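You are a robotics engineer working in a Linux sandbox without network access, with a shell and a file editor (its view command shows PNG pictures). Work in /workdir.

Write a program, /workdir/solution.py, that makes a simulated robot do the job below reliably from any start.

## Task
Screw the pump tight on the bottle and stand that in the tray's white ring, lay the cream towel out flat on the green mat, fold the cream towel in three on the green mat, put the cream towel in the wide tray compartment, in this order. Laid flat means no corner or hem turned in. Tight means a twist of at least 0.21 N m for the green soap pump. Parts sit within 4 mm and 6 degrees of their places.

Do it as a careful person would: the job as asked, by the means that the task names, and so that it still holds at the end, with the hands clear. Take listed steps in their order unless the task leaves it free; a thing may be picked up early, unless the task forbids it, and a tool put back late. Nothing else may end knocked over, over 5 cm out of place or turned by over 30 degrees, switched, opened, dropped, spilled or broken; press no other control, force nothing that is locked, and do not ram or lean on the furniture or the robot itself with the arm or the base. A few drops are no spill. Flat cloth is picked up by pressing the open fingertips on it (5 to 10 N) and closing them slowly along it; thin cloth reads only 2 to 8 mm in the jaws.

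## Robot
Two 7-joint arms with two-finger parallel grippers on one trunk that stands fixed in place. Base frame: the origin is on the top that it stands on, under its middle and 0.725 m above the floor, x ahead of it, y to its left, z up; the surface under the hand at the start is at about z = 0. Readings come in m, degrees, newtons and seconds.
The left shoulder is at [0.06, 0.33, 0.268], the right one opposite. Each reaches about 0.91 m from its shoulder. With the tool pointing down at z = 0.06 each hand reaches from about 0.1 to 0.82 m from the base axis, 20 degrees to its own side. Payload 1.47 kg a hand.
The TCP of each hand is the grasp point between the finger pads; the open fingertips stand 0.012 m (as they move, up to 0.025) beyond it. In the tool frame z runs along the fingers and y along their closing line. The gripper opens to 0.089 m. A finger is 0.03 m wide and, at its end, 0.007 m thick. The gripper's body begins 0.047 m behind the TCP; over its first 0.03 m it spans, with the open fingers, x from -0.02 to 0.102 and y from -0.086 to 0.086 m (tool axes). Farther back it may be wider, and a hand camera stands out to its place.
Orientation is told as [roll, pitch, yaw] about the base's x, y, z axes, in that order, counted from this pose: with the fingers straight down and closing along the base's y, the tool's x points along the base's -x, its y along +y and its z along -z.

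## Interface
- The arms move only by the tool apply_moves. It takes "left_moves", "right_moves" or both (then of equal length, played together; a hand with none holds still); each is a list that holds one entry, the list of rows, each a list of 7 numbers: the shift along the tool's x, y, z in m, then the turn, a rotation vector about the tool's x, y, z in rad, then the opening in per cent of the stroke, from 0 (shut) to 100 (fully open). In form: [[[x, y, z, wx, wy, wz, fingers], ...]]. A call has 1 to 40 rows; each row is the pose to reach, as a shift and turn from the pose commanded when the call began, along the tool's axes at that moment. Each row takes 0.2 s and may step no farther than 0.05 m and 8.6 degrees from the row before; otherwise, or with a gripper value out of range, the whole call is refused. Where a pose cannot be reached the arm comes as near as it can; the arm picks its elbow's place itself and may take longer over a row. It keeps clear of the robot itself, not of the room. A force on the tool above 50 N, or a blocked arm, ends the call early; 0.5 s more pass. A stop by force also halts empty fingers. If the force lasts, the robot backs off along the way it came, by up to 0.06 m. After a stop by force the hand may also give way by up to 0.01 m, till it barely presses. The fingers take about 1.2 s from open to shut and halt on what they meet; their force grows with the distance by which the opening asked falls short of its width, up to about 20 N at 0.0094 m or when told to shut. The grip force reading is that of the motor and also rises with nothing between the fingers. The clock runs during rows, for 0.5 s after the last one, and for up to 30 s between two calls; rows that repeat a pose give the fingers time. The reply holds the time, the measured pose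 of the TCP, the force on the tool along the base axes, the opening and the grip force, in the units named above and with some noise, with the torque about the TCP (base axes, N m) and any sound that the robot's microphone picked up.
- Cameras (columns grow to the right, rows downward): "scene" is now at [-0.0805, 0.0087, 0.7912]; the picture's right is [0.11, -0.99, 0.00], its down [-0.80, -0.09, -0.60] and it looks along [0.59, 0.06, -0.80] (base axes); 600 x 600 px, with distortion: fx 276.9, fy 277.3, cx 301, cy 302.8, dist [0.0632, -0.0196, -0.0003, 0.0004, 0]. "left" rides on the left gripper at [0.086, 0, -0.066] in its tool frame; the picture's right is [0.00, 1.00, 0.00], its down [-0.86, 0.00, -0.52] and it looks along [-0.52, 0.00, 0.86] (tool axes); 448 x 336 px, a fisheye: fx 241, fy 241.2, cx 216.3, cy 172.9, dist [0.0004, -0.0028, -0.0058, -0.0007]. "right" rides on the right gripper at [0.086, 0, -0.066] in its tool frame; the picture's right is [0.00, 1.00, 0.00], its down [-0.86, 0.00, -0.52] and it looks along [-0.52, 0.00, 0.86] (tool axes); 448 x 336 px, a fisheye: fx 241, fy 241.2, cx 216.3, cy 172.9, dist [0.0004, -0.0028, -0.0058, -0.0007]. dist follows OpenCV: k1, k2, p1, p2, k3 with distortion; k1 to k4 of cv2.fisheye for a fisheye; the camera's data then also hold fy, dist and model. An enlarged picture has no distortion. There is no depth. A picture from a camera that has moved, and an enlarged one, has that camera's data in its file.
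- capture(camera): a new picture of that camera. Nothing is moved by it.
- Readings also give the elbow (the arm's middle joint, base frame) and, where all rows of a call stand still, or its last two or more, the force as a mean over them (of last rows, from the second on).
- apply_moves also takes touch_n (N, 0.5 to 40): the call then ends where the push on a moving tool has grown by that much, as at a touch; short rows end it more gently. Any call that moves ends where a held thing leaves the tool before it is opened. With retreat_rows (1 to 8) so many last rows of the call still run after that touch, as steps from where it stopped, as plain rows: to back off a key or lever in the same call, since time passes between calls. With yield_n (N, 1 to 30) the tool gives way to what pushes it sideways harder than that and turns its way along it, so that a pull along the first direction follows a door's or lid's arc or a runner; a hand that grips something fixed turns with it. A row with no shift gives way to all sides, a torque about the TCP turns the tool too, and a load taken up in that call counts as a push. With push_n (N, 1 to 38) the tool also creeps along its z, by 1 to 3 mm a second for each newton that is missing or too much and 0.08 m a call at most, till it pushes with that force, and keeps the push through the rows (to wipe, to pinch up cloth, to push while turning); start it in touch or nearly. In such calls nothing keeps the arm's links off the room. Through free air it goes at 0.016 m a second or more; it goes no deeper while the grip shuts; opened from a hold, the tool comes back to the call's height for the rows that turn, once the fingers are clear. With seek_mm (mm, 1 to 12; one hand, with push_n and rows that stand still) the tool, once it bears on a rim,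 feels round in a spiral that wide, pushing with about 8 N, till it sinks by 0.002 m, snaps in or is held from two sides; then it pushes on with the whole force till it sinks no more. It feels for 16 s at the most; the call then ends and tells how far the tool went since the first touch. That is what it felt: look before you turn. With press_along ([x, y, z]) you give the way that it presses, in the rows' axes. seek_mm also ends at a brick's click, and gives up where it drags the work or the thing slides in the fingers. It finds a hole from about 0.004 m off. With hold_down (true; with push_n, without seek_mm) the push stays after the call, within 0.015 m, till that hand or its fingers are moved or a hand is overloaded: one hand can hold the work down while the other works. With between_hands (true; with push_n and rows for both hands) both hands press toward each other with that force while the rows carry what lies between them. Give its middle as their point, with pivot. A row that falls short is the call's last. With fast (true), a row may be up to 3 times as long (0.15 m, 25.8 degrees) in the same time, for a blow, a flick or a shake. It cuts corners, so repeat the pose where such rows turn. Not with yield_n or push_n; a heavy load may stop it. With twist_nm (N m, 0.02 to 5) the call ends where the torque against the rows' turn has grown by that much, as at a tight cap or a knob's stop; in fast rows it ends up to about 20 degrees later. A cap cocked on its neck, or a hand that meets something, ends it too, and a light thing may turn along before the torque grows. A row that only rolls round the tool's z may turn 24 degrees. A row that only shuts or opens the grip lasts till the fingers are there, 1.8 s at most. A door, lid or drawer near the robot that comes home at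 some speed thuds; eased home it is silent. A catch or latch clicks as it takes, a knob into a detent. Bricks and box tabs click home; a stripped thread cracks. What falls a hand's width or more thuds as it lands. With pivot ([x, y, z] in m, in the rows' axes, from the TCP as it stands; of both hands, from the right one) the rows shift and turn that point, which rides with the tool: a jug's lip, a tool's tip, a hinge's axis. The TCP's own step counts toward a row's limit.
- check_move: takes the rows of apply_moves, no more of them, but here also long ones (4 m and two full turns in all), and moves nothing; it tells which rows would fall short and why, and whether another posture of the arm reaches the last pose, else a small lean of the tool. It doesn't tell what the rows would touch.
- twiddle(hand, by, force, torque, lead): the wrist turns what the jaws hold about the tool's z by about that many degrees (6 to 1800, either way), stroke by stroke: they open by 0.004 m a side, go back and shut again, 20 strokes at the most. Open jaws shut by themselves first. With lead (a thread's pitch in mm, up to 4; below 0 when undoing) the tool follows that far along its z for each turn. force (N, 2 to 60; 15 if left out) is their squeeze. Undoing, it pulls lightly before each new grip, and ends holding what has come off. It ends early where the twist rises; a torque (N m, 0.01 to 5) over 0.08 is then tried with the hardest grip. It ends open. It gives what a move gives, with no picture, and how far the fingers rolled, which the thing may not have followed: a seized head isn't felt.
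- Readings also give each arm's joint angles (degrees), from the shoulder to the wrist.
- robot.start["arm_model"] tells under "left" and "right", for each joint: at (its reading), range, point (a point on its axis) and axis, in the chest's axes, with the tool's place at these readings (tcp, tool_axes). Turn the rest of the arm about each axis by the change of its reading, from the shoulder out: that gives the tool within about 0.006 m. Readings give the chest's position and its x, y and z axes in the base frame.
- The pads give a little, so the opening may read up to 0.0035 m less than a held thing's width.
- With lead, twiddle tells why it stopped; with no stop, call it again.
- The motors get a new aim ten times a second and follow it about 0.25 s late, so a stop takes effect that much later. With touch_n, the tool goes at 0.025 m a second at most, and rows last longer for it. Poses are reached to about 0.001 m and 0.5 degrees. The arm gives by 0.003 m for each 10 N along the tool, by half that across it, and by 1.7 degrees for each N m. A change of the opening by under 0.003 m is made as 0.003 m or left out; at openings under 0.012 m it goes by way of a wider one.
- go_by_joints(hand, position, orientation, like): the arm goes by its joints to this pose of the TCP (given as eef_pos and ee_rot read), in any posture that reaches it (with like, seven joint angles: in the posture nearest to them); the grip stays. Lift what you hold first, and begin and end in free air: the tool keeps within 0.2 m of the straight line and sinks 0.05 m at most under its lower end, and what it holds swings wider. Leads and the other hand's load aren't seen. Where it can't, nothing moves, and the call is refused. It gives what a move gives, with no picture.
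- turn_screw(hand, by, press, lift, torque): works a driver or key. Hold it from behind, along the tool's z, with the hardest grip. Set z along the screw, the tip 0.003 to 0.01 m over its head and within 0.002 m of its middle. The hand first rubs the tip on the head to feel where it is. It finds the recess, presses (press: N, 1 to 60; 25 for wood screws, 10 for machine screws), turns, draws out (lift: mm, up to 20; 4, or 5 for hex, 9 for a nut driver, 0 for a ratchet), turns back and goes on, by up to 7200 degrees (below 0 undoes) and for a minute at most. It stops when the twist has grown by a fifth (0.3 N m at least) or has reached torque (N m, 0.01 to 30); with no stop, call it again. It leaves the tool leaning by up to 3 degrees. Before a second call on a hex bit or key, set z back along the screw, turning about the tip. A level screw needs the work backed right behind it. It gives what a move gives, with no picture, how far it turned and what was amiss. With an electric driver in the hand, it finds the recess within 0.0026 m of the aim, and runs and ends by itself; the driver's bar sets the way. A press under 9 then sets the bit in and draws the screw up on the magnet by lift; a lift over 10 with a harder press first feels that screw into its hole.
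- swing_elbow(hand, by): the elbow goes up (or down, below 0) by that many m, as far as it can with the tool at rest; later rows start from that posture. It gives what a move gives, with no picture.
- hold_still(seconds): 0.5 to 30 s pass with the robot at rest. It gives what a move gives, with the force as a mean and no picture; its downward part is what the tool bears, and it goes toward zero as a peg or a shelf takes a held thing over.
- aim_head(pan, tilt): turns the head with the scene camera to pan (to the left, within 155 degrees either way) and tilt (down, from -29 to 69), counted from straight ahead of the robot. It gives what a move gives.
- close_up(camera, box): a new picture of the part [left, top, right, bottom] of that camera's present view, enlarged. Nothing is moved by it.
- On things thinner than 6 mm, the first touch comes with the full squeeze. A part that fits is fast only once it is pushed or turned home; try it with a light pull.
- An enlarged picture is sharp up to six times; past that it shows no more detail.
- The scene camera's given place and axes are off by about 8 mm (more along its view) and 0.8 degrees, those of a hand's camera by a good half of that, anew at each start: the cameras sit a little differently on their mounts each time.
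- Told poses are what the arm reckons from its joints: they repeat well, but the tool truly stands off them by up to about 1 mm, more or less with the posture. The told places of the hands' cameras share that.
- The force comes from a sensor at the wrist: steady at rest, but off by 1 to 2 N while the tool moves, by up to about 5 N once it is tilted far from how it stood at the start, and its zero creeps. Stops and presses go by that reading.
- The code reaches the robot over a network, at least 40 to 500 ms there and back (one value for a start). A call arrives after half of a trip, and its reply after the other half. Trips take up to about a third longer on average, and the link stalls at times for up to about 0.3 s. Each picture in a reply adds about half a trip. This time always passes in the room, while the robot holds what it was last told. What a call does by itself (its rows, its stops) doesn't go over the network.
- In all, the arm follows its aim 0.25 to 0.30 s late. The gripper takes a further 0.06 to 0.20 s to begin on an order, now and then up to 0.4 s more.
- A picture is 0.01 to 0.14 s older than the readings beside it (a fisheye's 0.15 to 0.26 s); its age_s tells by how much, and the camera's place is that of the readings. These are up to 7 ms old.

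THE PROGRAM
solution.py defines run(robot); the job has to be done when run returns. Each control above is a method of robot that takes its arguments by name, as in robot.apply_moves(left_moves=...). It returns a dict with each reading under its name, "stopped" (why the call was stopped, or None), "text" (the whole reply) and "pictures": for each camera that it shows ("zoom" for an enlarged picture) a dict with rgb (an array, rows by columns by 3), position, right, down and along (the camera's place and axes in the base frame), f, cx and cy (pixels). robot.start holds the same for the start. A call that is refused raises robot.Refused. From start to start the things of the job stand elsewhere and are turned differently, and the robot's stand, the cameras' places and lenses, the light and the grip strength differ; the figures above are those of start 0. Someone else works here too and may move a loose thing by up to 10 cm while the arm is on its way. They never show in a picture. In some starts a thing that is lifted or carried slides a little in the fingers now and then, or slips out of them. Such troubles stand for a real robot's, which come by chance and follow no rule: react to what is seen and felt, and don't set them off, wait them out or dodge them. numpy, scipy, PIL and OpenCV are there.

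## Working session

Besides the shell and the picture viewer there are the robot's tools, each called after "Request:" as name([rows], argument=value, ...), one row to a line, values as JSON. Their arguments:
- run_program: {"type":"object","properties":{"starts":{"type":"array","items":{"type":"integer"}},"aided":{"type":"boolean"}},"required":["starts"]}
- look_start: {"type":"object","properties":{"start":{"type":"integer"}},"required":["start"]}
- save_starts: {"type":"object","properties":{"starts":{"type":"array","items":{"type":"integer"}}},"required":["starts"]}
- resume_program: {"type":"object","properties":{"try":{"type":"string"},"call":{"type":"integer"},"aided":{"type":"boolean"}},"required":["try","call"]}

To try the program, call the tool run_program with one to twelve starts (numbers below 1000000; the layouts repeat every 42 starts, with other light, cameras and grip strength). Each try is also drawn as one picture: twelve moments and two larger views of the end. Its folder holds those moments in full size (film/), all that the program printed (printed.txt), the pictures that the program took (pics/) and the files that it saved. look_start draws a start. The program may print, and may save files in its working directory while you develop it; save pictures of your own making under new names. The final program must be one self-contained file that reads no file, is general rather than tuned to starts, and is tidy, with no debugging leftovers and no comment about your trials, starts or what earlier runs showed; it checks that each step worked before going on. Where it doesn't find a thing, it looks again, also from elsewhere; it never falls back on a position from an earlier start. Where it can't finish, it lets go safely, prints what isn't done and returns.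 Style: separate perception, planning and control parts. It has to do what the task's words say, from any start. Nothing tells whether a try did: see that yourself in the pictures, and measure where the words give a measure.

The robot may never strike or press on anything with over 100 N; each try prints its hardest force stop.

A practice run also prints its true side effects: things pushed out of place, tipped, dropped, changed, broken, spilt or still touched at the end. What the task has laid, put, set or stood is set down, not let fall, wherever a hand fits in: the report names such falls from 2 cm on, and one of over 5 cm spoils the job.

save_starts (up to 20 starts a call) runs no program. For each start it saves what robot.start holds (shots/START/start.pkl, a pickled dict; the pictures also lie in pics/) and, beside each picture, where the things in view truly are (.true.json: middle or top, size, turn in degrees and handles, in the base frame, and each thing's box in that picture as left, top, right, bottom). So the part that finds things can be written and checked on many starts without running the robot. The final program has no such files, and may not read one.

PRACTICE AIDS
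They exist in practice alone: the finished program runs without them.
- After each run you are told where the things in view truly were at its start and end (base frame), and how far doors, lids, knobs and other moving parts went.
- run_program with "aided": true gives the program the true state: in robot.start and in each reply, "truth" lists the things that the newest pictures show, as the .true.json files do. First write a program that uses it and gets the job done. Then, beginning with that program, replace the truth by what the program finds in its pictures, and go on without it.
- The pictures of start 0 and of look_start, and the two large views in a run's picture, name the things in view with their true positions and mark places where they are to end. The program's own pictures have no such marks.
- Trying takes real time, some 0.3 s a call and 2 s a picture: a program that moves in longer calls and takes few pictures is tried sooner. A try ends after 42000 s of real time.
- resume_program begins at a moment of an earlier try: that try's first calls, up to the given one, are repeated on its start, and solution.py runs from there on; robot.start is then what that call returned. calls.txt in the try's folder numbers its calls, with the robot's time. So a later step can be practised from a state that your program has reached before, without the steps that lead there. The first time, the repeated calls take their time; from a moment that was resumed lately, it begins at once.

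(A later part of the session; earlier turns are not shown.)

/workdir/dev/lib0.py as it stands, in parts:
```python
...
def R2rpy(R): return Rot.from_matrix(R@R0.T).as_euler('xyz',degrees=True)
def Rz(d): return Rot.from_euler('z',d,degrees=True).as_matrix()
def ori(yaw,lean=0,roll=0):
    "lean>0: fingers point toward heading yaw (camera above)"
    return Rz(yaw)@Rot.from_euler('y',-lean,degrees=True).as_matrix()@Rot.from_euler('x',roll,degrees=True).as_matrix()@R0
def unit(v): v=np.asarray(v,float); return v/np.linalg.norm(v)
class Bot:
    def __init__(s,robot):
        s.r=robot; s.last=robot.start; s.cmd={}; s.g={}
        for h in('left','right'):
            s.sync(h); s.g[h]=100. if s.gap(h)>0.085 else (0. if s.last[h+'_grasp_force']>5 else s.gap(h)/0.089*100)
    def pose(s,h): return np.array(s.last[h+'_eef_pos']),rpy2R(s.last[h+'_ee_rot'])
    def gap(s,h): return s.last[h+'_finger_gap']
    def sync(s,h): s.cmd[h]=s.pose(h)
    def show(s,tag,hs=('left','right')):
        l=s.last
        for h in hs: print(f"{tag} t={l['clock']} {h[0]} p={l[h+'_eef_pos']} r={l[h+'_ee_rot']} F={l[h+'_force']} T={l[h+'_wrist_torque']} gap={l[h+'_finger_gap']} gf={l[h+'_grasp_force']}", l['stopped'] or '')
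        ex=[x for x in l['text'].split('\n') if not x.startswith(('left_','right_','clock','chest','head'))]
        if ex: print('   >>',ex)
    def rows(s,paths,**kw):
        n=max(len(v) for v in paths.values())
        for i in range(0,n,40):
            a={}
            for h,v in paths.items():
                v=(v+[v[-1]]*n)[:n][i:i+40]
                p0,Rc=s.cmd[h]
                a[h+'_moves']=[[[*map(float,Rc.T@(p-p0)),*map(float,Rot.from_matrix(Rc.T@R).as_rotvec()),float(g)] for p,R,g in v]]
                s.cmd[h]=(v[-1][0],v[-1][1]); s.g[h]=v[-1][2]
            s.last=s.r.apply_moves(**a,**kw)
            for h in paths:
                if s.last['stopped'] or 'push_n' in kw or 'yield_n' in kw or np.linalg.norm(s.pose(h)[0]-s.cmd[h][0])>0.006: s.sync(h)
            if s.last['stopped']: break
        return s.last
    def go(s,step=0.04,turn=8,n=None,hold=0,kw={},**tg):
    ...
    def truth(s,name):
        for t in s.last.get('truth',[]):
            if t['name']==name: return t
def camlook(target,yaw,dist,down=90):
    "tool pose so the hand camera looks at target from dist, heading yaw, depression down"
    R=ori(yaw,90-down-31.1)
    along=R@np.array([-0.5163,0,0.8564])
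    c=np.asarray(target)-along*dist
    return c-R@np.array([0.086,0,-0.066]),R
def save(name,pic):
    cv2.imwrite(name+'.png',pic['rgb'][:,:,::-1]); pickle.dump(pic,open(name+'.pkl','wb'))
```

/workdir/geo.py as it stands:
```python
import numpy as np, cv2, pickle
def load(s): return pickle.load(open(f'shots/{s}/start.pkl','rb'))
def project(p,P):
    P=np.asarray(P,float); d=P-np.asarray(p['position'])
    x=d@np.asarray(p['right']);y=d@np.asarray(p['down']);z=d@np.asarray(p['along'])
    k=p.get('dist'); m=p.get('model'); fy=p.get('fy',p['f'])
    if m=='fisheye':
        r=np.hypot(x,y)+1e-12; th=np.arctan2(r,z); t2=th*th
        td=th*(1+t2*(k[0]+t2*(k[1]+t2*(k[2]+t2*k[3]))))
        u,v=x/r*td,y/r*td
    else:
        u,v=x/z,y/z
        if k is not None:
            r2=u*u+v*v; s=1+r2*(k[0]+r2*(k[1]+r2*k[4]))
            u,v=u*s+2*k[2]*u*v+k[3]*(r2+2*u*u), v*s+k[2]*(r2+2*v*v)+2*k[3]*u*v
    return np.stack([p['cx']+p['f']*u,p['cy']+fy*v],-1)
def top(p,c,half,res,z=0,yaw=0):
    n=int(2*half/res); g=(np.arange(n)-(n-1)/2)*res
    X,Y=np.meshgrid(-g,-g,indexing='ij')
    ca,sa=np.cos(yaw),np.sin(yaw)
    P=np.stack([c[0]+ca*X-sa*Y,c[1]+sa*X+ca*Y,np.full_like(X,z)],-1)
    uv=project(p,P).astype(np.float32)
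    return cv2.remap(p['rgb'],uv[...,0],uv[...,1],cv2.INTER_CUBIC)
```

```bash
cd /workdir; ls runs/005_start0 runs/005_start0/*/ ; ls; cat runs/005_start0/calls.txt | cut -c1-200; tail -n +2 runs/005_start0/printed.txt | cut -c1-400 | grep -v -E "^(left|right)_|^chest" | head -30
```

```text
runs/005_start0:
bottle0.pkl
bottle0.png
bottle1.pkl
bottle1.png
calls.txt
film
film.png
pics
pole.pkl
pole.png
printed.txt
pump1.pkl
pump1.png
pump2.pkl
pump2.png
solution.py

runs/005_start0/film/:
00_0s.png
01_0s.png
02_7s.png
03_7s.png
04_7s.png
05_7s.png
06_13s.png
07_13s.png
08_13s.png
09_13s.png
10_14s.png
11_14s.png

runs/005_start0/pics/:
000_left.json
000_left.png
000_right.json
000_right.png
000_scene.json
000_scene.png
002_zoom.json
002_zoom.png
004_zoom.json
004_zoom.png
007_zoom.json
007_zoom.png
008_right.json
008_right.png
011_left.json
011_left.png
dev
geo.py
mont.py
pics
runs
s2.py
shots
solution.py
start0
survey.py
v
1 2.2 s apply_moves
2 2.4 s close_up
3 4.2 s apply_moves
4 4.4 s close_up
5 7.4 s apply_moves
6 7.7 s close_up
7 8.1 s capture
8 12.8 s apply_moves
9 13.1 s capture
10 13.4 s check_move
a t=2.2 l p=[0.3533, 0.1683, 0.3319] r=[0.0, 0.0, -0.1] F=[-0.2, 0.1, 0.0] T=[-0.02, -0.02, 0.0] gap=0.0888 gf=0.0 
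a t=2.2 r p=[0.6196, -0.1753, 0.1274] r=[0.0, 6.3, 0.2] F=[0.2, -0.2, 0.4] T=[0.04, 0.01, 0.0] gap=0.0888 gf=0.1 
   >> ["right joints allow a turn about the tool's z of: [360.0, 0.0]"]
dict_keys(['stopped', 'text', 'clock', 'left_eef_pos', 'left_ee_rot', 'left_force', 'left_wrist_torque', 'left_finger_gap', 'left_grasp_force', 'left_joint angles', 'left_elbow', 'right_eef_pos', 'right_ee_rot', 'right_force', 'right_wrist_torque', 'right_finger_gap', 'right_grasp_force', 'right_joint angles', 'right_elbow', "right joints allow a turn about the tool's z of", 'chest position', 'che
right joints allow a turn about the tool's z of: [360.0, 0.0]
head pan, tilt: [6.2, 53.4]
2.63 times; it has an f, cx and cy of its own {'position': array([ 0.5398, -0.1753,  0.2011]), 'right': array([-0.0058,  1.    ,  0.0003]), 'down': array([0.9076, 0.0051, 0.4198]), 'along': array([ 0.4198,  0.0027, -0.9076]), 'f': 633.9, 'cx': 212.6, 'cy': 232.2, 'age_s': 0.209, 'rgb': (448, 448, 3)} 7.145757436752319
a t=4.2 l p=[0.3534, 0.1683, 0.3318] r=[0.0, 0.0, 0.0] F=[0.0, 0.1, 0.0] T=[-0.01, 0.0, 0.0] gap=0.0888 gf=0.1 
a t=4.2 r p=[0.6514, -0.1757, 0.1207] r=[0.2, 24.2, 0.0] F=[-0.4, -1.1, 0.6] T=[0.14, -0.08, -0.06] gap=0.0888 gf=0.1 
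   >> ['right hand out of reach, approached as far as the arm can: row 4 (row 4: the arm is stretched; short by 0.014 m and 7.0 degrees)', "right joints allow a turn about the tool's z of: [350.0, 0.0]"]
a t=7.4 l p=[0.3533, 0.1683, 0.3319] r=[0.0, 0.0, -0.1] F=[0.0, 0.0, -0.2] T=[0.0, 0.01, -0.01] gap=0.0888 gf=0.0 
a t=7.4 r p=[0.3899, -0.1634, 0.2104] r=[0.1, -29.1, 0.0] F=[0.0, 0.7, -0.6] T=[-0.1, -0.04, -0.05] gap=0.0888 gf=0.1 
   >> ["right joints allow a turn about the tool's z of: [360.0, -70.0]"]
[0.1385 0.1385 0.2589]
a t=12.8 l p=[0.1685, 0.1429, 0.3138] r=[-1.8, -24.8, -127.7] F=[0.5, 0.3, 0.1] T=[-0.02, 0.06, -0.01] gap=0.0888 gf=0.1 
a t=12.8 r p=[0.3904, -0.1636, 0.2103] r=[0.1, -28.9, 0.0] F=[0.1, 0.8, -0.6] T=[-0.1, -0.03, -0.06] gap=0.0888 gf=0.1 
   >> ['left hand out of reach, approached as far as the arm can: row 19 (row 19: joint 2, 7 at its end (1 is at the shoulder); short by 0.031 m and 8.0 degrees)', "left joints allow a turn about the tool's z of: [0.0, -360.0]"]
40.42519569396973
{'stopped': None, 'text': 'left hand would fall short: row 1, 2 (row 1: joint 2, 7 at its end (1 is at the shoulder); short by 0.097 m and 0.0 degrees; no clear posture reaches the last pose from here)', 'left hand would fall short': 'row 1, 2 (row 1: joint 2, 7 at its end (1 is at the shoulder); short by 0.097 m and 0.0 degrees; no clear posture reaches the last pose from here)', 'truth': [{'name
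```

```bash
cd /workdir; cat > tile.py <<'E'
import sys,cv2,numpy as np
# tile.py out cols height files...
out,cols,H=sys.argv[1],int(sys.argv[2]),int(sys.argv[3])
ims=[]
for f in sys.argv[4:]:
    im=cv2.imread(f)
    if im is None: continue
    im=cv2.resize(im,(round(im.shape[1]*H/im.shape[0]),H),interpolation=cv2.INTER_AREA if H<im.shape[0] else cv2.INTER_CUBIC)
    cv2.putText(im,f.split('/')[-1][:-4],(4,14),0,0.5,(0,255,255),1)
    ims.append(im)
rows=[np.hstack(ims[i:i+cols]) for i in range(0,len(ims),cols)]
W=max(r.shape[1] for r in rows)
cv2.imwrite(out,np.vstack([np.pad(r,((0,0),(0,W-r.shape[1]),(0,0))) for r in rows]))
E
d=runs/005_start0; python3 tile.py v/t.jpg 3 448 $d/pump1.png $d/pump2.png $d/bottle1.png $d/bottle0.png $d/pole.png
```

```text
(no output)
```

View /workdir/v/t.jpg

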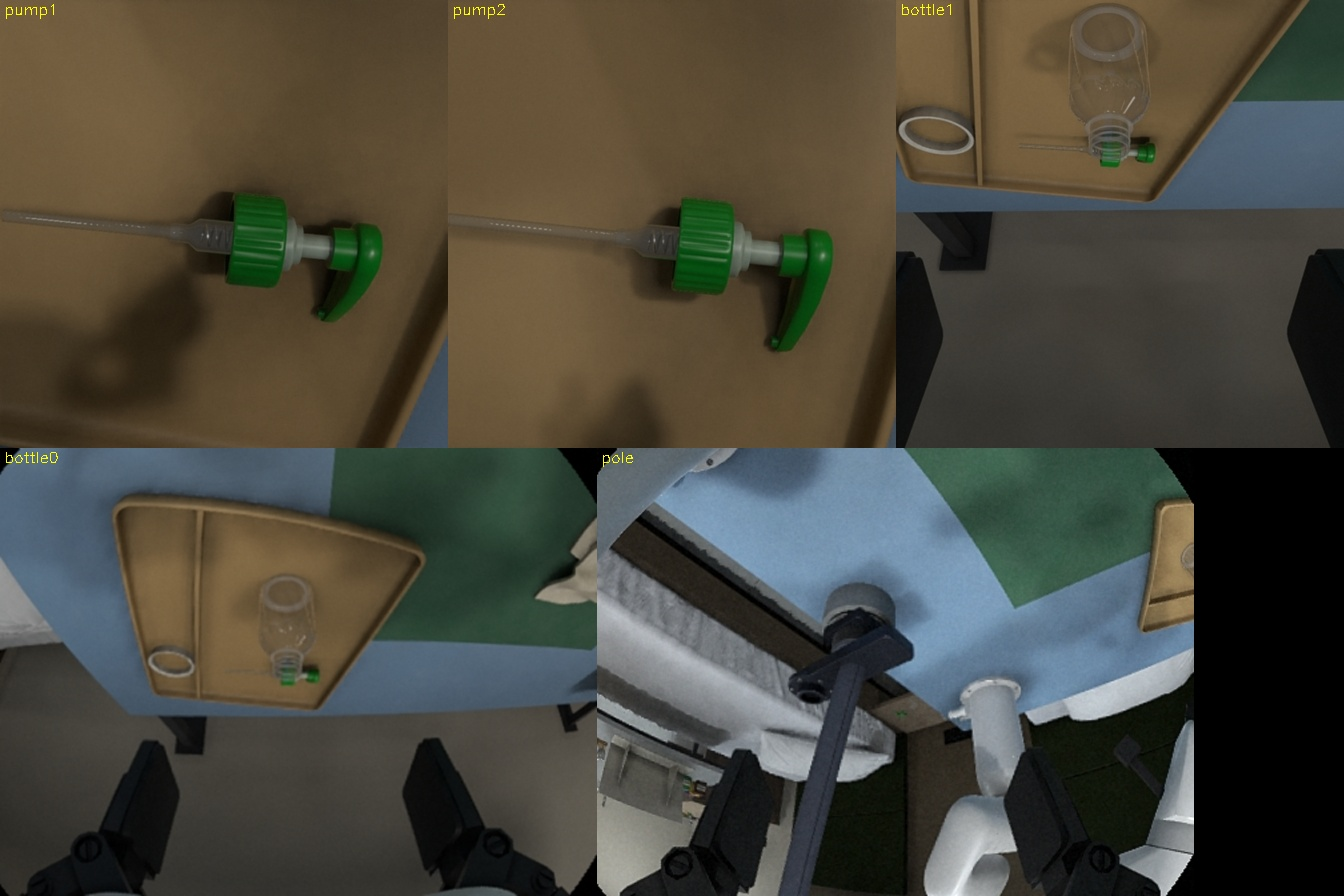

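View /workdir/runs/005_start0/film.png

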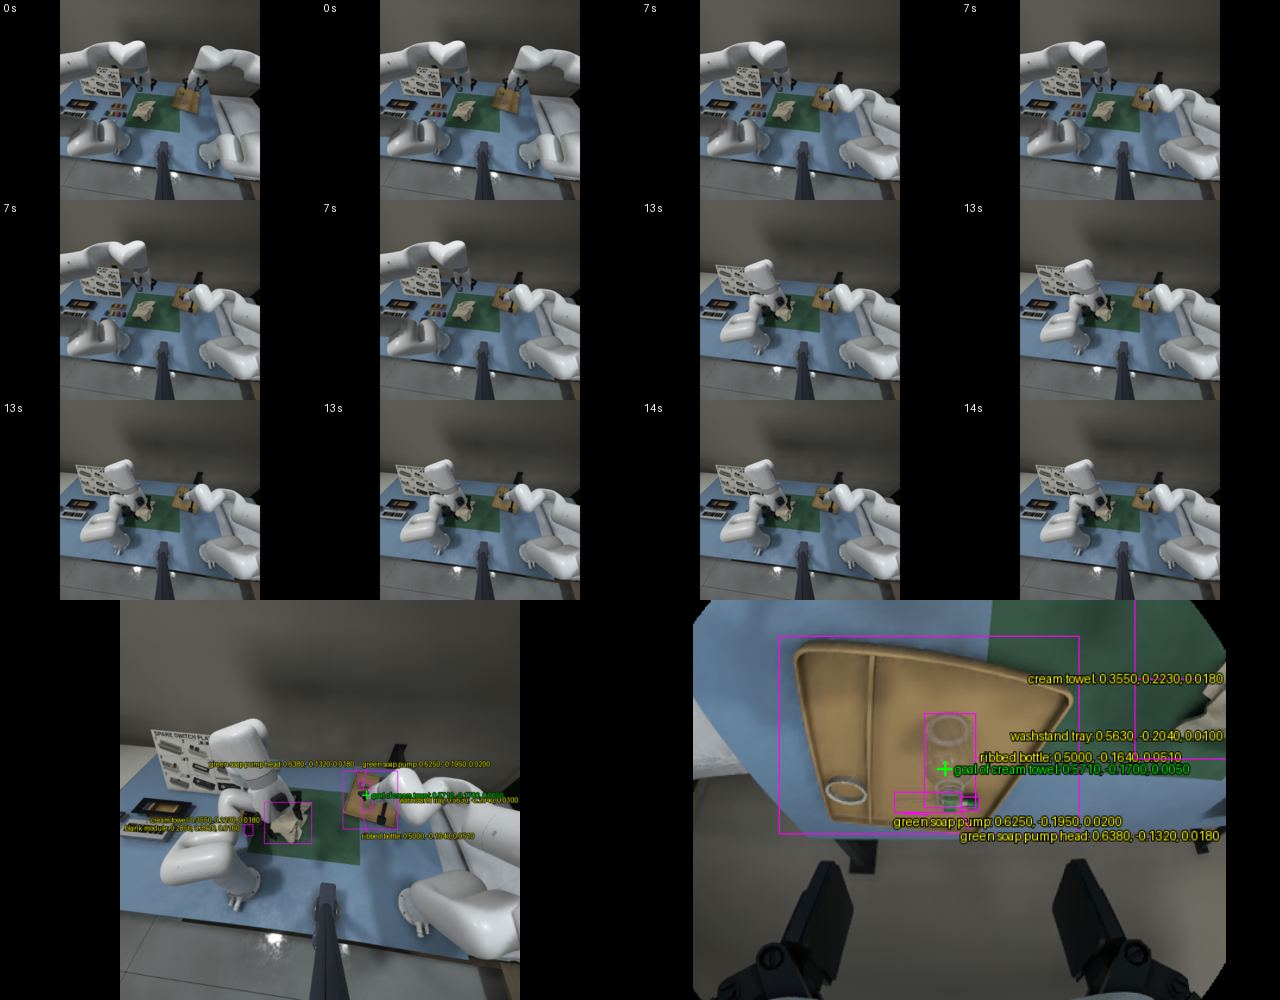

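```bash
cd /workdir; cat >> dev/lib0.py <<'E'
def tipz(g):
    return 0.025-0.013*(g/100)**2.5
def pinch(b,h,xy,yaw,g0=45,push=6,ztop=0.07,R=None,tag='pinch'):
    R=ori(yaw) if R is None else R
    b.go(**{h:[([xy[0],xy[1],max(ztop+0.06,0.1)],R,g0),([xy[0],xy[1],ztop+0.025],R,g0)]})
    b.go(**{h:([xy[0],xy[1],0.015],R,g0)},step=0.01,kw=dict(touch_n=3)); b.show(tag+' touch',[h])
    p=b.cmd[h][0]
    b.rows({h:[(p,R,g) for g in [g0]*3+list(np.linspace(g0,0,10))+[0]*3]},push_n=push); b.show(tag+' shut',[h])
def tw(b):
    t=b.truth('cream towel')
    if t: print('   towel',t['own_corners'],t['lies_open'],t['top_z'])
    return t
NPIC=[0]
def snap(b,cam='scene',box=None,name=None):
    NPIC[0]+=1
    r=b.r.capture(camera=cam) if box is None else b.r.close_up(camera=cam,box=box)
    pic=r['pictures'][cam if box is None else 'zoom']
    save(f'p{NPIC[0]:02d}_{name or cam}',pic)
    if 'truth' in r: b.last['truth']=r['truth']
    return pic
E
cat > dev/e2.py <<'E'
def run(robot):
    b=Bot(robot); t0=time.time()
    t=tw(b); C=np.array(t['own_corners']); c=np.array(t['centre'])
    r=b.go(right=([0.35,-0.35,0.35],ori(0),100)); print(r['pictures'].keys(),time.time()-t0)
    k=C[2,:2]; d=unit(c[:2]-k); xy=k+d*0.025
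    yaw=np.degrees(np.arctan2(d[1],d[0]))-90
    yaw=(yaw+20)%180-20
    print('yaw',yaw,xy)
    pinch(b,'left',xy,yaw,ztop=0.02); print(time.time()-t0)
    snap(b,'left')
    b.go(left=([xy[0],xy[1],0.12],None,0),step=0.02); b.show('up',['left']);tw(b); snap(b,'left');print(time.time()-t0)
    b.go(left=([0.4,0.1,0.48],None,0),step=0.03,hold=5); b.show('up',['left']);tw(b);print(time.time()-t0)
    snap(b,'scene');tw(b)
    p,R=camlook([0.4,0.1,0.25],30,0.4,20)
    p,R=camlook([0.4,0.1,0.25],-270,0.4,20)
    p=np.array([0.38,-0.25,0.3]); R=ori(90,50)@Rz(180)
    b.go(right=[(None,ori(-90),100),(p,ori(90,80)@Rz(180),100)]); b.show('look',['right'])
    snap(b,'right'); print(time.time()-t0)
    # drag
    b.go(left=[([0.4,0.22,0.40],None,0),([0.4,0.2,0.33],None,0)],right=([0.35,-0.35,0.35],ori(-90),100),step=0.02)
    b.go(left=[([0.4,-0.12,0.04],None,0)],step=0.02); tw(b)
    b.go(left=[(None,None,50),([0.4,-0.12,0.12],None,50),([0.3,0.3,0.3],None,100)],hold=2)
    snap(b,'scene',[200,200,400,400]);tw(b);print(time.time()-t0)
E
cat dev/lib0.py dev/e2.py > solution.py
```

```text
(no output)
```

Request:
run_program(starts=[2], aided=true)

```text
start 2: the program ran to its end; ended at 32 s after 15 calls; force stops 0; side effects: none; picture: runs/006_start2/film.png
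truly, at the start (base frame, m): washstand tray middle [0.34, -0.32, 0.01], turned -10.0 degrees; ribbed bottle middle [0.378, -0.256, 0.051], turned -10.0 degrees; green soap pump middle [0.352, -0.382, 0.02], turned -94.0 degrees; cream towel middle [0.335, 0.081, 0.019], its own corners [[0.229, 0.029, 0.005], [0.329, -0.005, 0.005], [0.463, -0.025, 0.004], [0.25, 0.072, 0.056]], 32% lying open; green mat top [0.385, 0.02, 0.0], turned -90.0 degrees; wide tray compartment top [0.375, -0.327, 0.005], turned -10.0 degrees; green soap pump head middle [0.416, -0.392, 0.018], slid to -0.0 (shut 0.0, open 0.009); blank module middle [0.285, 0.292, 0.016], turned -87.0 degrees; blue barred rocker middle [0.375, 0.333, 0.021], turned -90.0 degrees; red switch module middle [0.285, 0.348, 0.018], turned -92.0 degrees; red barred rocker middle [0.375, 0.385, 0.021], turned -90.0 degrees; rocker board middle [0.375, 0.385, 0.011], turned -90.0 degrees
truly, at the end (base frame, m): washstand tray middle [0.34, -0.32, 0.01], turned -10.0 degrees; ribbed bottle middle [0.378, -0.256, 0.051], turned -10.0 degrees; green soap pump middle [0.352, -0.382, 0.02], turned -94.0 degrees; cream towel middle [0.336, 0.079, 0.018], its own corners [[0.228, 0.029, 0.005], [0.33, -0.005, 0.005], [0.466, -0.024, 0.003], [0.25, 0.07, 0.055]], 33% lying open; green mat top [0.385, 0.02, 0.0], turned -90.0 degrees; wide tray compartment top [0.375, -0.327, 0.005], turned -10.0 degrees; green soap pump head middle [0.416, -0.392, 0.018], slid to -0.0 (shut 0.0, open 0.009); blank module middle [0.285, 0.292, 0.016], turned -87.0 degrees; blue barred rocker middle [0.375, 0.333, 0.021], turned -90.0 degrees; red switch module middle [0.285, 0.348, 0.018], turned -92.0 degrees; red barred rocker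 middle [0.375, 0.385, 0.021], turned -90.0 degrees; rocker board middle [0.375, 0.385, 0.011], turned -90.0 degrees
truly, parts that move: green soap pump head slides from 0 (shut) to 9 (open) mm: -0 at the start, -0 to -0 on the way, -0 at the end
   towel [[0.229, 0.029, 0.005], [0.329, -0.005, 0.005], [0.463, -0.025, 0.004], [0.25, 0.072, 0.056]] 0.32 0.056
dict_keys([]) 6.912033557891846
yaw 50.37099469553573 [ 0.4437 -0.0091]
pinch touch t=6.0 l p=[0.4444, -0.0092, 0.0291] r=[0.1, 0.1, 50.4] F=[0.5, -0.4, 2.1] T=[0.06, 0.06, 0.0] gap=0.0395 gf=0.8 stopped in row 3 (left hand): the force on the tool changed by as much as was asked; the commanded pose now lies on the row's line, as far along as the tool got
   >> ["left joints allow a turn about the tool's z of: [130.0, -300.0]", "stopped in row 3 (left hand): the force on the tool changed by as much as was asked; the commanded pose now lies on the row's line, as far along as the tool got"]
pinch shut t=11.9 l p=[0.4445, -0.0093, 0.029] r=[0.1, -0.1, 50.1] F=[0.1, 0.7, 6.1] T=[0.03, 0.05, 0.0] gap=0.0 gf=19.1 
   >> ["left joints allow a turn about the tool's z of: [130.0, -300.0]"]
75.35002255439758
up t=13.4 l p=[0.4423, -0.0085, 0.072] r=[0.2, 0.0, 50.2] F=[0.2, -0.3, -0.2] T=[0.04, 0.03, 0.0] gap=0.0 gf=19.0 stopped in row 3 (left hand): the held thing left the tool; the commanded pose is now the measured one
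   >> ["left joints allow a turn about the tool's z of: [120.0, -300.0]", 'stopped in row 3 (left hand): the held thing left the tool; the commanded pose is now the measured one']
   towel [[0.228, 0.029, 0.005], [0.33, -0.005, 0.005], [0.466, -0.024, 0.003], [0.25, 0.07, 0.055]] 0.33 0.055
90.85573482513428
up t=18.4 l p=[0.4, 0.0997, 0.48] r=[0.2, -0.1, 50.2] F=[0.4, 0.0, 0.0] T=[-0.02, 0.07, 0.0] gap=0.0 gf=19.7 
   >> ["left joints allow a turn about the tool's z of: [80.0, -270.0]"]
   towel [[0.228, 0.029, 0.005], [0.33, -0.005, 0.005], [0.466, -0.024, 0.003], [0.25, 0.07, 0.055]] 0.33 0.055
104.67876124382019
   towel [[0.228, 0.029, 0.005], [0.33, -0.005, 0.005], [0.466, -0.024, 0.003], [0.25, 0.07, 0.055]] 0.33 0.055
look t=22.0 r p=[0.3509, -0.3483, 0.3492] r=[0.0, 1.7, -90.2] F=[-0.1, -0.2, 0.3] T=[0.03, -0.03, 0.0] gap=0.0887 gf=0.0 
   >> ["right hand out of reach, approached as far as the arm can: row 13 (row 13: the arm would meet the robot's body; short by 0.008 m and 5.0 degrees)", "right joints allow a turn about the tool's z of: [0.0, -360.0]"]
117.44258618354797
   towel [[0.228, 0.029, 0.005], [0.33, -0.005, 0.005], [0.466, -0.024, 0.003], [0.25, 0.07, 0.055]] 0.33 0.055
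   towel [[0.228, 0.029, 0.005], [0.33, -0.005, 0.005], [0.466, -0.024, 0.003], [0.25, 0.07, 0.055]] 0.33 0.055
145.18376517295837
```

```bash
cd /workdir; d=runs/006_start2; python3 tile.py v/t.jpg 2 450 $d/p01*.png $d/p02*.png
```

```text
(no output)
```

View /workdir/v/t.jpg

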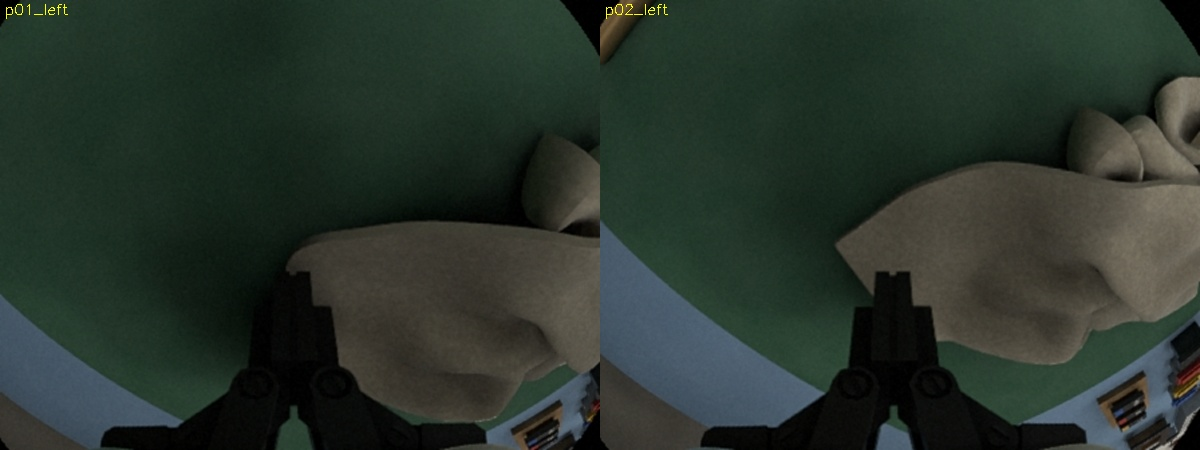

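```bash
cd /workdir; cat > dev/kin0.py <<'E'
class Chain:
    def __init__(s,start,h):
        m=start['arm_model'][h]; A=np.array(start['chest axes']).T; o=np.array(start['chest position'])
        s.at=np.radians(m['at']); s.lim=np.radians(m['range'])
        s.pt=np.array(m['point'])@A.T+o; ax=np.array(m['axis'])@A.T; s.ax=ax/np.linalg.norm(ax,axis=1)[:,None]
        s.tcp=A@np.array(m['tcp'])+o; s.R=Rot.from_matrix(A@np.array(m['tool_axes']).T).as_matrix()
        s.K=np.array([np.cross(np.eye(3),a) for a in s.ax]); s.KK=s.K@s.K
    def fk(s,q):
        q=np.atleast_2d(q); n=len(q); R=np.tile(np.eye(3),(n,1,1)); t=np.zeros((n,3)); P=[];A=[]
        d=q-s.at
        for i in range(7):
            P.append(R@s.pt[i]+t); A.append(R@s.ax[i])
            Ri=np.eye(3)+np.sin(d[:,i])[:,None,None]*s.K[i]+(1-np.cos(d[:,i]))[:,None,None]*s.KK[i]
            R=R@Ri; t=P[-1]-R@s.pt[i]
        return R@s.tcp+t,R@s.R,np.stack(P,1),np.stack(A,1)
E
python3 - <<'E'
exec(open('dev/lib0.py').read()); exec(open('dev/kin0.py').read())
from geo import load
for s in (0,1):
  d=load(s)
  for h in ('left','right'):
    c=Chain(d,h)
    p,R,P,A=c.fk(np.zeros(7)); print(h,p,R2rpy(R[0]));print(np.hstack([P[0],A[0]]))
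for s in range(42):
    d=load(s); print(s,d['left_eef_pos'],d['left_joint angles'],d['right_eef_pos'],d['right_joint angles'],d['right_ee_rot'])
E
```

```text
left [[-0.0408  0.3298  1.1504]] [-179.9923    0.0123   -0.0168]
[[ 0.06    0.3298  0.268   0.      0.     -1.    ]
 [ 0.06    0.3298  0.268   0.0003  1.      0.    ]
 [ 0.0601  0.3297  0.561  -0.0001  0.     -1.    ]
 [ 0.1126  0.3297  0.561   0.0003  1.      0.    ]
 [ 0.0351  0.3297  0.9035 -0.      0.0001 -1.    ]
 [ 0.0351  0.3297  0.9035  0.0002  1.      0.0001]
 [-0.0409  0.3298  1.0006 -0.0002  0.0001 -1.    ]]
right [[-0.0412 -0.3301  1.1503]] [179.9978  -0.0091  -0.0311]
[[ 0.0598 -0.3302  0.268   0.      0.      1.    ]
 [ 0.0598 -0.3302  0.268   0.0005  1.      0.    ]
 [ 0.0597 -0.3302  0.561  -0.0001 -0.      1.    ]
 [ 0.1123 -0.3302  0.561   0.0005  1.      0.    ]
 [ 0.0348 -0.3302  0.9035 -0.0001  0.      1.    ]
 [ 0.0348 -0.3302  0.9035  0.0006  1.     -0.    ]
 [-0.0412 -0.3301  1.0005 -0.0002  0.      1.    ]]
left [[-0.0408  0.3301  1.1506]] [179.9906   0.0034  -0.0219]
[[ 0.0602  0.33    0.2682  0.      0.     -1.    ]
 [ 0.0602  0.33    0.2682  0.0002  1.      0.    ]
 [ 0.0602  0.33    0.5612 -0.     -0.     -1.    ]
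 [ 0.1127  0.3299  0.5612  0.0003  1.     -0.0001]
 [ 0.0351  0.3301  0.9037 -0.0001 -0.0001 -1.    ]
 [ 0.0351  0.3301  0.9037  0.0003  1.     -0.0001]
 [-0.0408  0.3301  1.0008 -0.0001 -0.0002 -1.    ]]
right [[-0.041  -0.3301  1.1506]] [-179.9921   -0.0022   -0.0097]
[[ 0.06   -0.33    0.2682  0.      0.      1.    ]
 [ 0.06   -0.33    0.2682  0.0003  1.      0.    ]
 [ 0.06   -0.33    0.5612  0.0001 -0.      1.    ]
 [ 0.1126 -0.3299  0.5612  0.0003  1.      0.    ]
 [ 0.035  -0.33    0.9037  0.     -0.      1.    ]
 [ 0.035  -0.33    0.9037  0.0001  1.      0.0001]
 [-0.041  -0.33    1.0008 -0.     -0.0001  1.    ]]
0 [0.3533, 0.1684, 0.3319] [61.8, -31.6, -24.7, 125.9, -12.7, 83.5, -138.1] [0.4302, -0.1708, 0.2972] [82.3, -24.6, -49.3, 120.2, -19.0, 77.1, -140.0] [-0.1, -0.1, 0.1]
1 [0.3893, 0.0425, 0.3344] [40.5, -8.2, 0.6, 108.4, 0.1, 79.8, -139.0] [0.3999, -0.2326, 0.2838] [76.8, -39.4, -46.5, 129.9, -28.0, 80.7, -137.5] [-0.1, -0.3, 0.0]
2 [0.3896, 0.0375, 0.2811] [40.4, -7.2, 1.1, 116.1, 0.1, 71.1, -138.6] [0.43, -0.4752, 0.2449] [-71.9, -21.1, 45.2, 128.7, 16.0, 67.4, 145.0] [0.0, 0.0, -0.1]
3 [0.3849, 0.0708, 0.309] [39.9, -12.3, -1.2, 116.6, -0.2, 75.7, -141.3] [0.4793, -0.3625, 0.2997] [-60.5, -18.5, 48.9, 116.9, 14.2, 75.8, 163.4] [-0.1, -0.1, 0.0]
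4 [0.4394, 0.1457, 0.2565] [39.7, -10.5, -12.9, 123.2, -2.5, 67.0, -152.0] [0.4078, -0.2188, 0.2916] [78.6, -36.2, -47.2, 126.9, -26.1, 80.5, -137.8] [0.0, -0.1, 0.0]
5 [0.3854, 0.0701, 0.3427] [39.9, -12.0, -1.1, 110.8, -0.2, 81.3, -141.1] [0.4738, -0.3801, 0.3045] [-60.5, -18.6, 46.5, 116.8, 13.7, 76.6, 161.3] [0.0, 0.0, -0.1]
6 [0.4627, 0.0237, 0.2738] [25.6, 5.6, 12.3, 102.8, -1.3, 71.7, -141.7] [0.4556, -0.3327, 0.2472] [73.8, -36.8, -61.2, 127.1, -32.8, 75.4, -152.4] [0.0, 0.1, 0.0]
7 [0.4449, 0.124, 0.2835] [40.8, -8.1, -11.9, 116.4, -1.7, 71.7, -150.6] [0.5553, -0.3321, 0.2395] [105.5, -37.7, -87.9, 107.4, -38.7, 77.5, -152.2] [0.1, -0.1, 0.0]
8 [0.3877, 0.053, 0.3407] [35.3, -9.8, 4.3, 108.9, 0.8, 80.7, -140.6] [0.3893, -0.366, 0.2995] [-55.0, -38.3, 36.5, 131.3, 21.9, 81.7, 151.9] [0.0, -0.1, -0.1]
9 [0.3899, 0.035, 0.3238] [32.5, -7.3, 8.7, 109.1, 1.1, 78.1, -139.2] [0.3639, -0.3616, 0.3308] [-53.6, -42.7, 32.1, 129.4, 21.1, 88.7, 150.6] [0.0, 0.0, 0.0]
10 [0.4003, 0.2317, 0.3222] [36.3, -25.5, -16.1, 124.9, -7.0, 79.8, -157.1] [0.3719, -0.1225, 0.338] [61.4, -22.2, -22.4, 118.9, -8.4, 81.9, -138.3] [0.0, 0.0, 0.0]
11 [0.453, 0.2333, 0.2749] [76.5, -25.5, -53.3, 122.9, -21.1, 74.1, -147.9] [0.4203, -0.1936, 0.2726] [80.7, -29.9, -49.8, 126.6, -23.2, 75.1, -138.7] [0.0, 0.0, 0.1]
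12 [0.4616, -0.0263, 0.3362] [31.5, 12.1, 11.7, 84.5, -2.5, 83.6, -136.8] [0.0684, -0.7304, 0.286] [-87.8, -15.0, -0.9, 123.0, -0.2, 72.0, 91.4] [0.0, 0.0, 0.0]
13 [0.4151, 0.2052, 0.292] [38.2, -20.8, -16.1, 126.3, -5.9, 73.9, -155.3] [0.3757, -0.1099, 0.3434] [48.0, -18.5, -10.9, 116.4, -3.5, 81.8, -141.9] [0.0, 0.0, 0.0]
14 [0.3888, 0.0483, 0.3258] [32.5, -9.2, 7.4, 110.6, 1.2, 78.4, -140.4] [0.3677, -0.2815, 0.3291] [70.3, -48.2, -39.5, 128.0, -28.4, 92.5, -139.6] [-0.1, 0.0, -0.2]
15 [0.3779, 0.1034, 0.3053] [44.6, -17.4, -7.9, 121.8, -2.4, 75.5, -142.3] [0.384, -0.2582, 0.3402] [74.2, -43.3, -41.1, 123.6, -26.8, 91.5, -139.0] [0.1, 0.0, 0.0]
16 [0.4598, 0.0532, 0.2503] [29.0, 2.4, 5.8, 110.5, -0.3, 67.2, -145.1] [0.4172, -0.4378, 0.3458] [-61.2, -26.1, 34.6, 117.5, 14.5, 84.5, 149.2] [0.0, 0.0, 0.0]
17 [0.4632, -0.0142, 0.2846] [30.4, 10.2, 11.2, 95.3, -2.1, 74.6, -138.0] [0.4203, -0.3295, 0.2621] [-57.5, -35.4, 46.8, 132.0, 25.9, 75.4, 156.4] [0.0, 0.0, 0.1]
18 [0.4594, 0.0605, 0.2153] [27.0, 3.1, 7.1, 115.5, -0.4, 61.5, -145.6] [0.3965, -0.3579, 0.2832] [-54.0, -37.0, 38.2, 132.8, 22.4, 78.7, 153.5] [0.1, 0.0, 0.0]
19 [0.3889, 0.0461, 0.2943] [40.3, -8.6, 0.5, 115.3, 0.1, 73.3, -139.2] [0.4268, -0.3764, 0.3272] [-60.1, -30.2, 40.7, 120.9, 19.3, 83.3, 154.3] [0.0, 0.0, 0.0]
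20 [0.4621, 0.0248, 0.3134] [23.9, 5.1, 14.0, 97.0, -1.2, 78.1, -141.9] [0.4132, -0.4899, 0.2662] [-68.2, -22.4, 38.1, 127.7, 14.4, 70.8, 143.0] [0.0, 0.0, 0.0]
21 [0.5054, 0.025, 0.2936] [12.8, 13.1, 24.8, 91.2, -5.7, 76.9, -141.6] [0.2191, -0.6974, 0.2539] [-75.9, -14.3, 8.6, 127.4, 2.2, 66.9, 111.6] [0.0, 0.1, -0.1]
22 [0.3889, 0.044, 0.3176] [40.4, -8.5, 0.5, 111.5, 0.1, 77.0, -139.1] [0.5418, -0.3315, 0.25] [100.0, -30.5, -86.1, 109.9, -31.7, 74.8, -156.2] [0.0, -0.1, -0.1]
23 [0.5149, 0.0454, 0.2668] [5.7, 13.3, 29.7, 96.0, -6.8, 72.6, -143.2] [0.5093, -0.3897, 0.2848] [86.5, -38.9, -73.3, 110.4, -37.2, 84.1, -157.9] [0.1, 0.0, -0.1]
24 [0.463, -0.0034, 0.2486] [24.1, 9.8, 16.8, 101.9, -3.0, 68.7, -138.2] [0.4725, -0.4711, 0.3122] [-62.7, -11.2, 39.8, 112.1, 7.5, 76.7, 154.8] [0.1, 0.0, -0.1]
25 [0.3833, 0.081, 0.3308] [42.1, -13.9, -4.0, 114.5, -0.8, 79.3, -141.6] [0.3835, -0.2584, 0.2953] [72.8, -44.4, -43.4, 131.1, -28.9, 85.0, -138.5] [0.0, 0.0, 0.0]
26 [0.4606, 0.0442, 0.2662] [23.5, 3.1, 12.3, 107.1, -0.7, 69.9, -144.0] [0.4381, -0.3894, 0.266] [-58.2, -25.4, 42.2, 128.4, 17.6, 71.8, 155.4] [-0.1, 0.0, 0.1]
27 [0.3846, 0.0724, 0.2917] [39.7, -12.3, -1.2, 119.4, -0.2, 73.0, -141.3] [0.4262, -0.2617, 0.3072] [88.3, -46.7, -54.1, 121.8, -36.2, 90.1, -135.2] [0.0, 0.0, 0.0]
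28 [0.4626, 0.0082, 0.245] [24.7, 8.3, 14.9, 104.4, -2.3, 67.6, -139.7] [0.3822, -0.3729, 0.2991] [-50.0, -37.1, 32.0, 132.5, 18.9, 80.7, 153.3] [-0.1, 0.0, -0.1]
29 [0.3872, -0.0603, 0.3333] [45.1, 6.0, 5.3, 92.5, -0.6, 81.5, -129.5] [0.0684, -0.7305, 0.3441] [-87.7, -15.1, -0.9, 113.6, -0.2, 81.5, 91.4] [0.0, 0.0, 0.0]
30 [0.4626, 0.0146, 0.3121] [24.1, 6.5, 15.0, 95.6, -1.7, 78.2, -140.7] [0.4278, -0.4769, 0.2551] [-73.4, -22.4, 45.5, 127.5, 16.9, 69.4, 143.8] [0.0, 0.0, 0.0]
31 [0.4272, 0.1772, 0.2686] [38.8, -15.7, -14.6, 125.9, -4.2, 69.4, -153.8] [0.3978, -0.2365, 0.2935] [76.0, -39.8, -45.5, 128.7, -27.4, 82.4, -138.0] [0.0, -0.1, -0.1]
32 [0.5249, 0.0146, 0.2471] [11.2, 19.0, 27.3, 91.7, -9.0, 71.5, -139.9] [0.362, -0.288, 0.3251] [69.9, -50.3, -39.3, 129.6, -29.3, 92.9, -139.4] [0.0, -0.1, 0.0]
33 [0.4268, 0.1782, 0.3008] [39.3, -16.5, -14.7, 121.3, -4.3, 74.7, -153.8] [0.3886, -0.2516, 0.3069] [74.0, -42.7, -43.3, 128.4, -27.8, 85.9, -138.5] [0.0, -0.1, -0.1]
34 [0.3832, 0.0797, 0.3337] [39.8, -13.7, -1.8, 113.9, -0.4, 79.7, -141.9] [0.3875, -0.3674, 0.2839] [-55.0, -38.6, 37.2, 133.9, 22.6, 79.5, 151.3] [0.0, 0.0, 0.0]
35 [0.4294, 0.171, 0.2512] [38.7, -14.2, -14.3, 127.5, -3.5, 66.3, -153.5] [0.5709, -0.3341, 0.2552] [109.9, -41.4, -88.2, 101.6, -41.9, 82.4, -151.1] [0.0, -0.2, 0.0]
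36 [0.5276, 0.0845, 0.3455] [7.8, 11.0, 22.9, 85.1, -4.3, 84.8, -149.4] [0.3777, -0.268, 0.3148] [72.1, -46.0, -41.5, 129.0, -28.6, 89.0, -139.0] [-0.2, -0.1, 0.1]
37 [0.3893, 0.0428, 0.2947] [32.5, -8.2, 8.0, 114.8, 1.2, 73.4, -139.9] [0.4359, -0.4695, 0.298] [-64.8, -19.9, 38.2, 120.7, 12.5, 75.5, 148.5] [0.0, 0.0, 0.0]
38 [0.4449, 0.2951, 0.2791] [72.8, -34.7, -54.1, 124.9, -28.0, 78.6, -149.8] [0.4487, -0.1114, 0.241] [28.0, -4.9, 1.3, 120.3, 0.1, 64.7, -150.8] [0.0, 0.0, 0.1]
39 [0.4977, -0.0138, 0.2771] [20.2, 16.6, 21.3, 89.0, -6.1, 75.5, -137.8] [0.4183, -0.4856, 0.2609] [-67.6, -21.6, 38.8, 127.9, 14.2, 69.8, 144.2] [0.0, 0.0, -0.1]
40 [0.3559, 0.1629, 0.3243] [61.7, -30.5, -24.6, 126.5, -12.3, 81.9, -138.1] [0.4294, -0.6904, 0.3181] [-50.0, 7.3, 6.2, 93.4, -0.8, 79.3, 136.4] [0.0, 0.0, 0.0]
41 [0.4196, 0.1951, 0.3158] [38.5, -19.3, -15.2, 121.2, -5.1, 77.5, -154.8] [0.4166, -0.2006, 0.2644] [80.1, -31.5, -49.9, 128.7, -24.6, 74.3, -138.3] [0.0, 0.0, 0.0]
```

```bash
cd /workdir; python3 - <<'E'
s=open('dev/lib0.py').read()
s=s.replace("""            s.last=s.r.apply_moves(**a,**kw)
""","""            prev=s.last; s.last=s.r.apply_moves(**a,**kw)
            LOG.append(({k:v for k,v in prev.items() if k!='pictures'},a,kw,{k:v for k,v in s.last.items() if k!='pictures'})); pickle.dump(LOG,open('log.pkl','wb'))
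""").replace("class Bot:","LOG=[]\nclass Bot:")
s=s.replace("""gf={l[h+'_grasp_force']}", l['stopped'] or '')""","""gf={l[h+'_grasp_force']}", (l['stopped'] or '')[:70])""")
s=s.replace("if not x.startswith(('left_','right_','clock','chest','head'))]","if not x.startswith(('left_','right_','clock','chest','head','stopped')) and 'joints allow' not in x]")
open('dev/lib0.py','w').write(s)
E
cat > dev/e3.py <<'E'
def run(robot):
    b=Bot(robot); t0=time.time(); print('T0',t0)
    t=tw(b); C=np.array(t['own_corners']); c=np.array(t['centre'])
    V={0.335:(90,0.05,0),0.363:(65,0.04,0),0.394:(70,0.045,90),0.361:(90,0.025,0)}
    g0,ins,dy=V[min(V,key=lambda k:abs(k-c[0]))]
    k=C[2,:2]; d=unit(unit(C[3,:2]-k))
    d=(Rz(-45)@[*d,0])[:2]; xy=k+d*ins
    yaw=np.degrees(np.arctan2(d[1],d[0]))-90+dy
    yaw=(yaw+20)%180-20
    print('variant',g0,ins,dy,'yaw',yaw,xy)
    pinch(b,'left',xy,yaw,g0=g0,push=8,ztop=0.02); print(time.time()-t0)
    snap(b,'left')
    b.go(left=([xy[0],xy[1],0.12],None,0),step=0.02); b.show('up',['left']);tw(b); snap(b,'left');print(time.time()-t0)
    if b.last['stopped']: return
    b.go(left=([0.4,0.1,0.48],None,0),step=0.03,hold=5); b.show('up',['left']);tw(b);print(time.time()-t0)
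    snap(b,'scene',[200,100,450,400]);tw(b)
    print('T1',time.time())
E
cat dev/lib0.py dev/e3.py > solution.py
```

```text
(no output)
```

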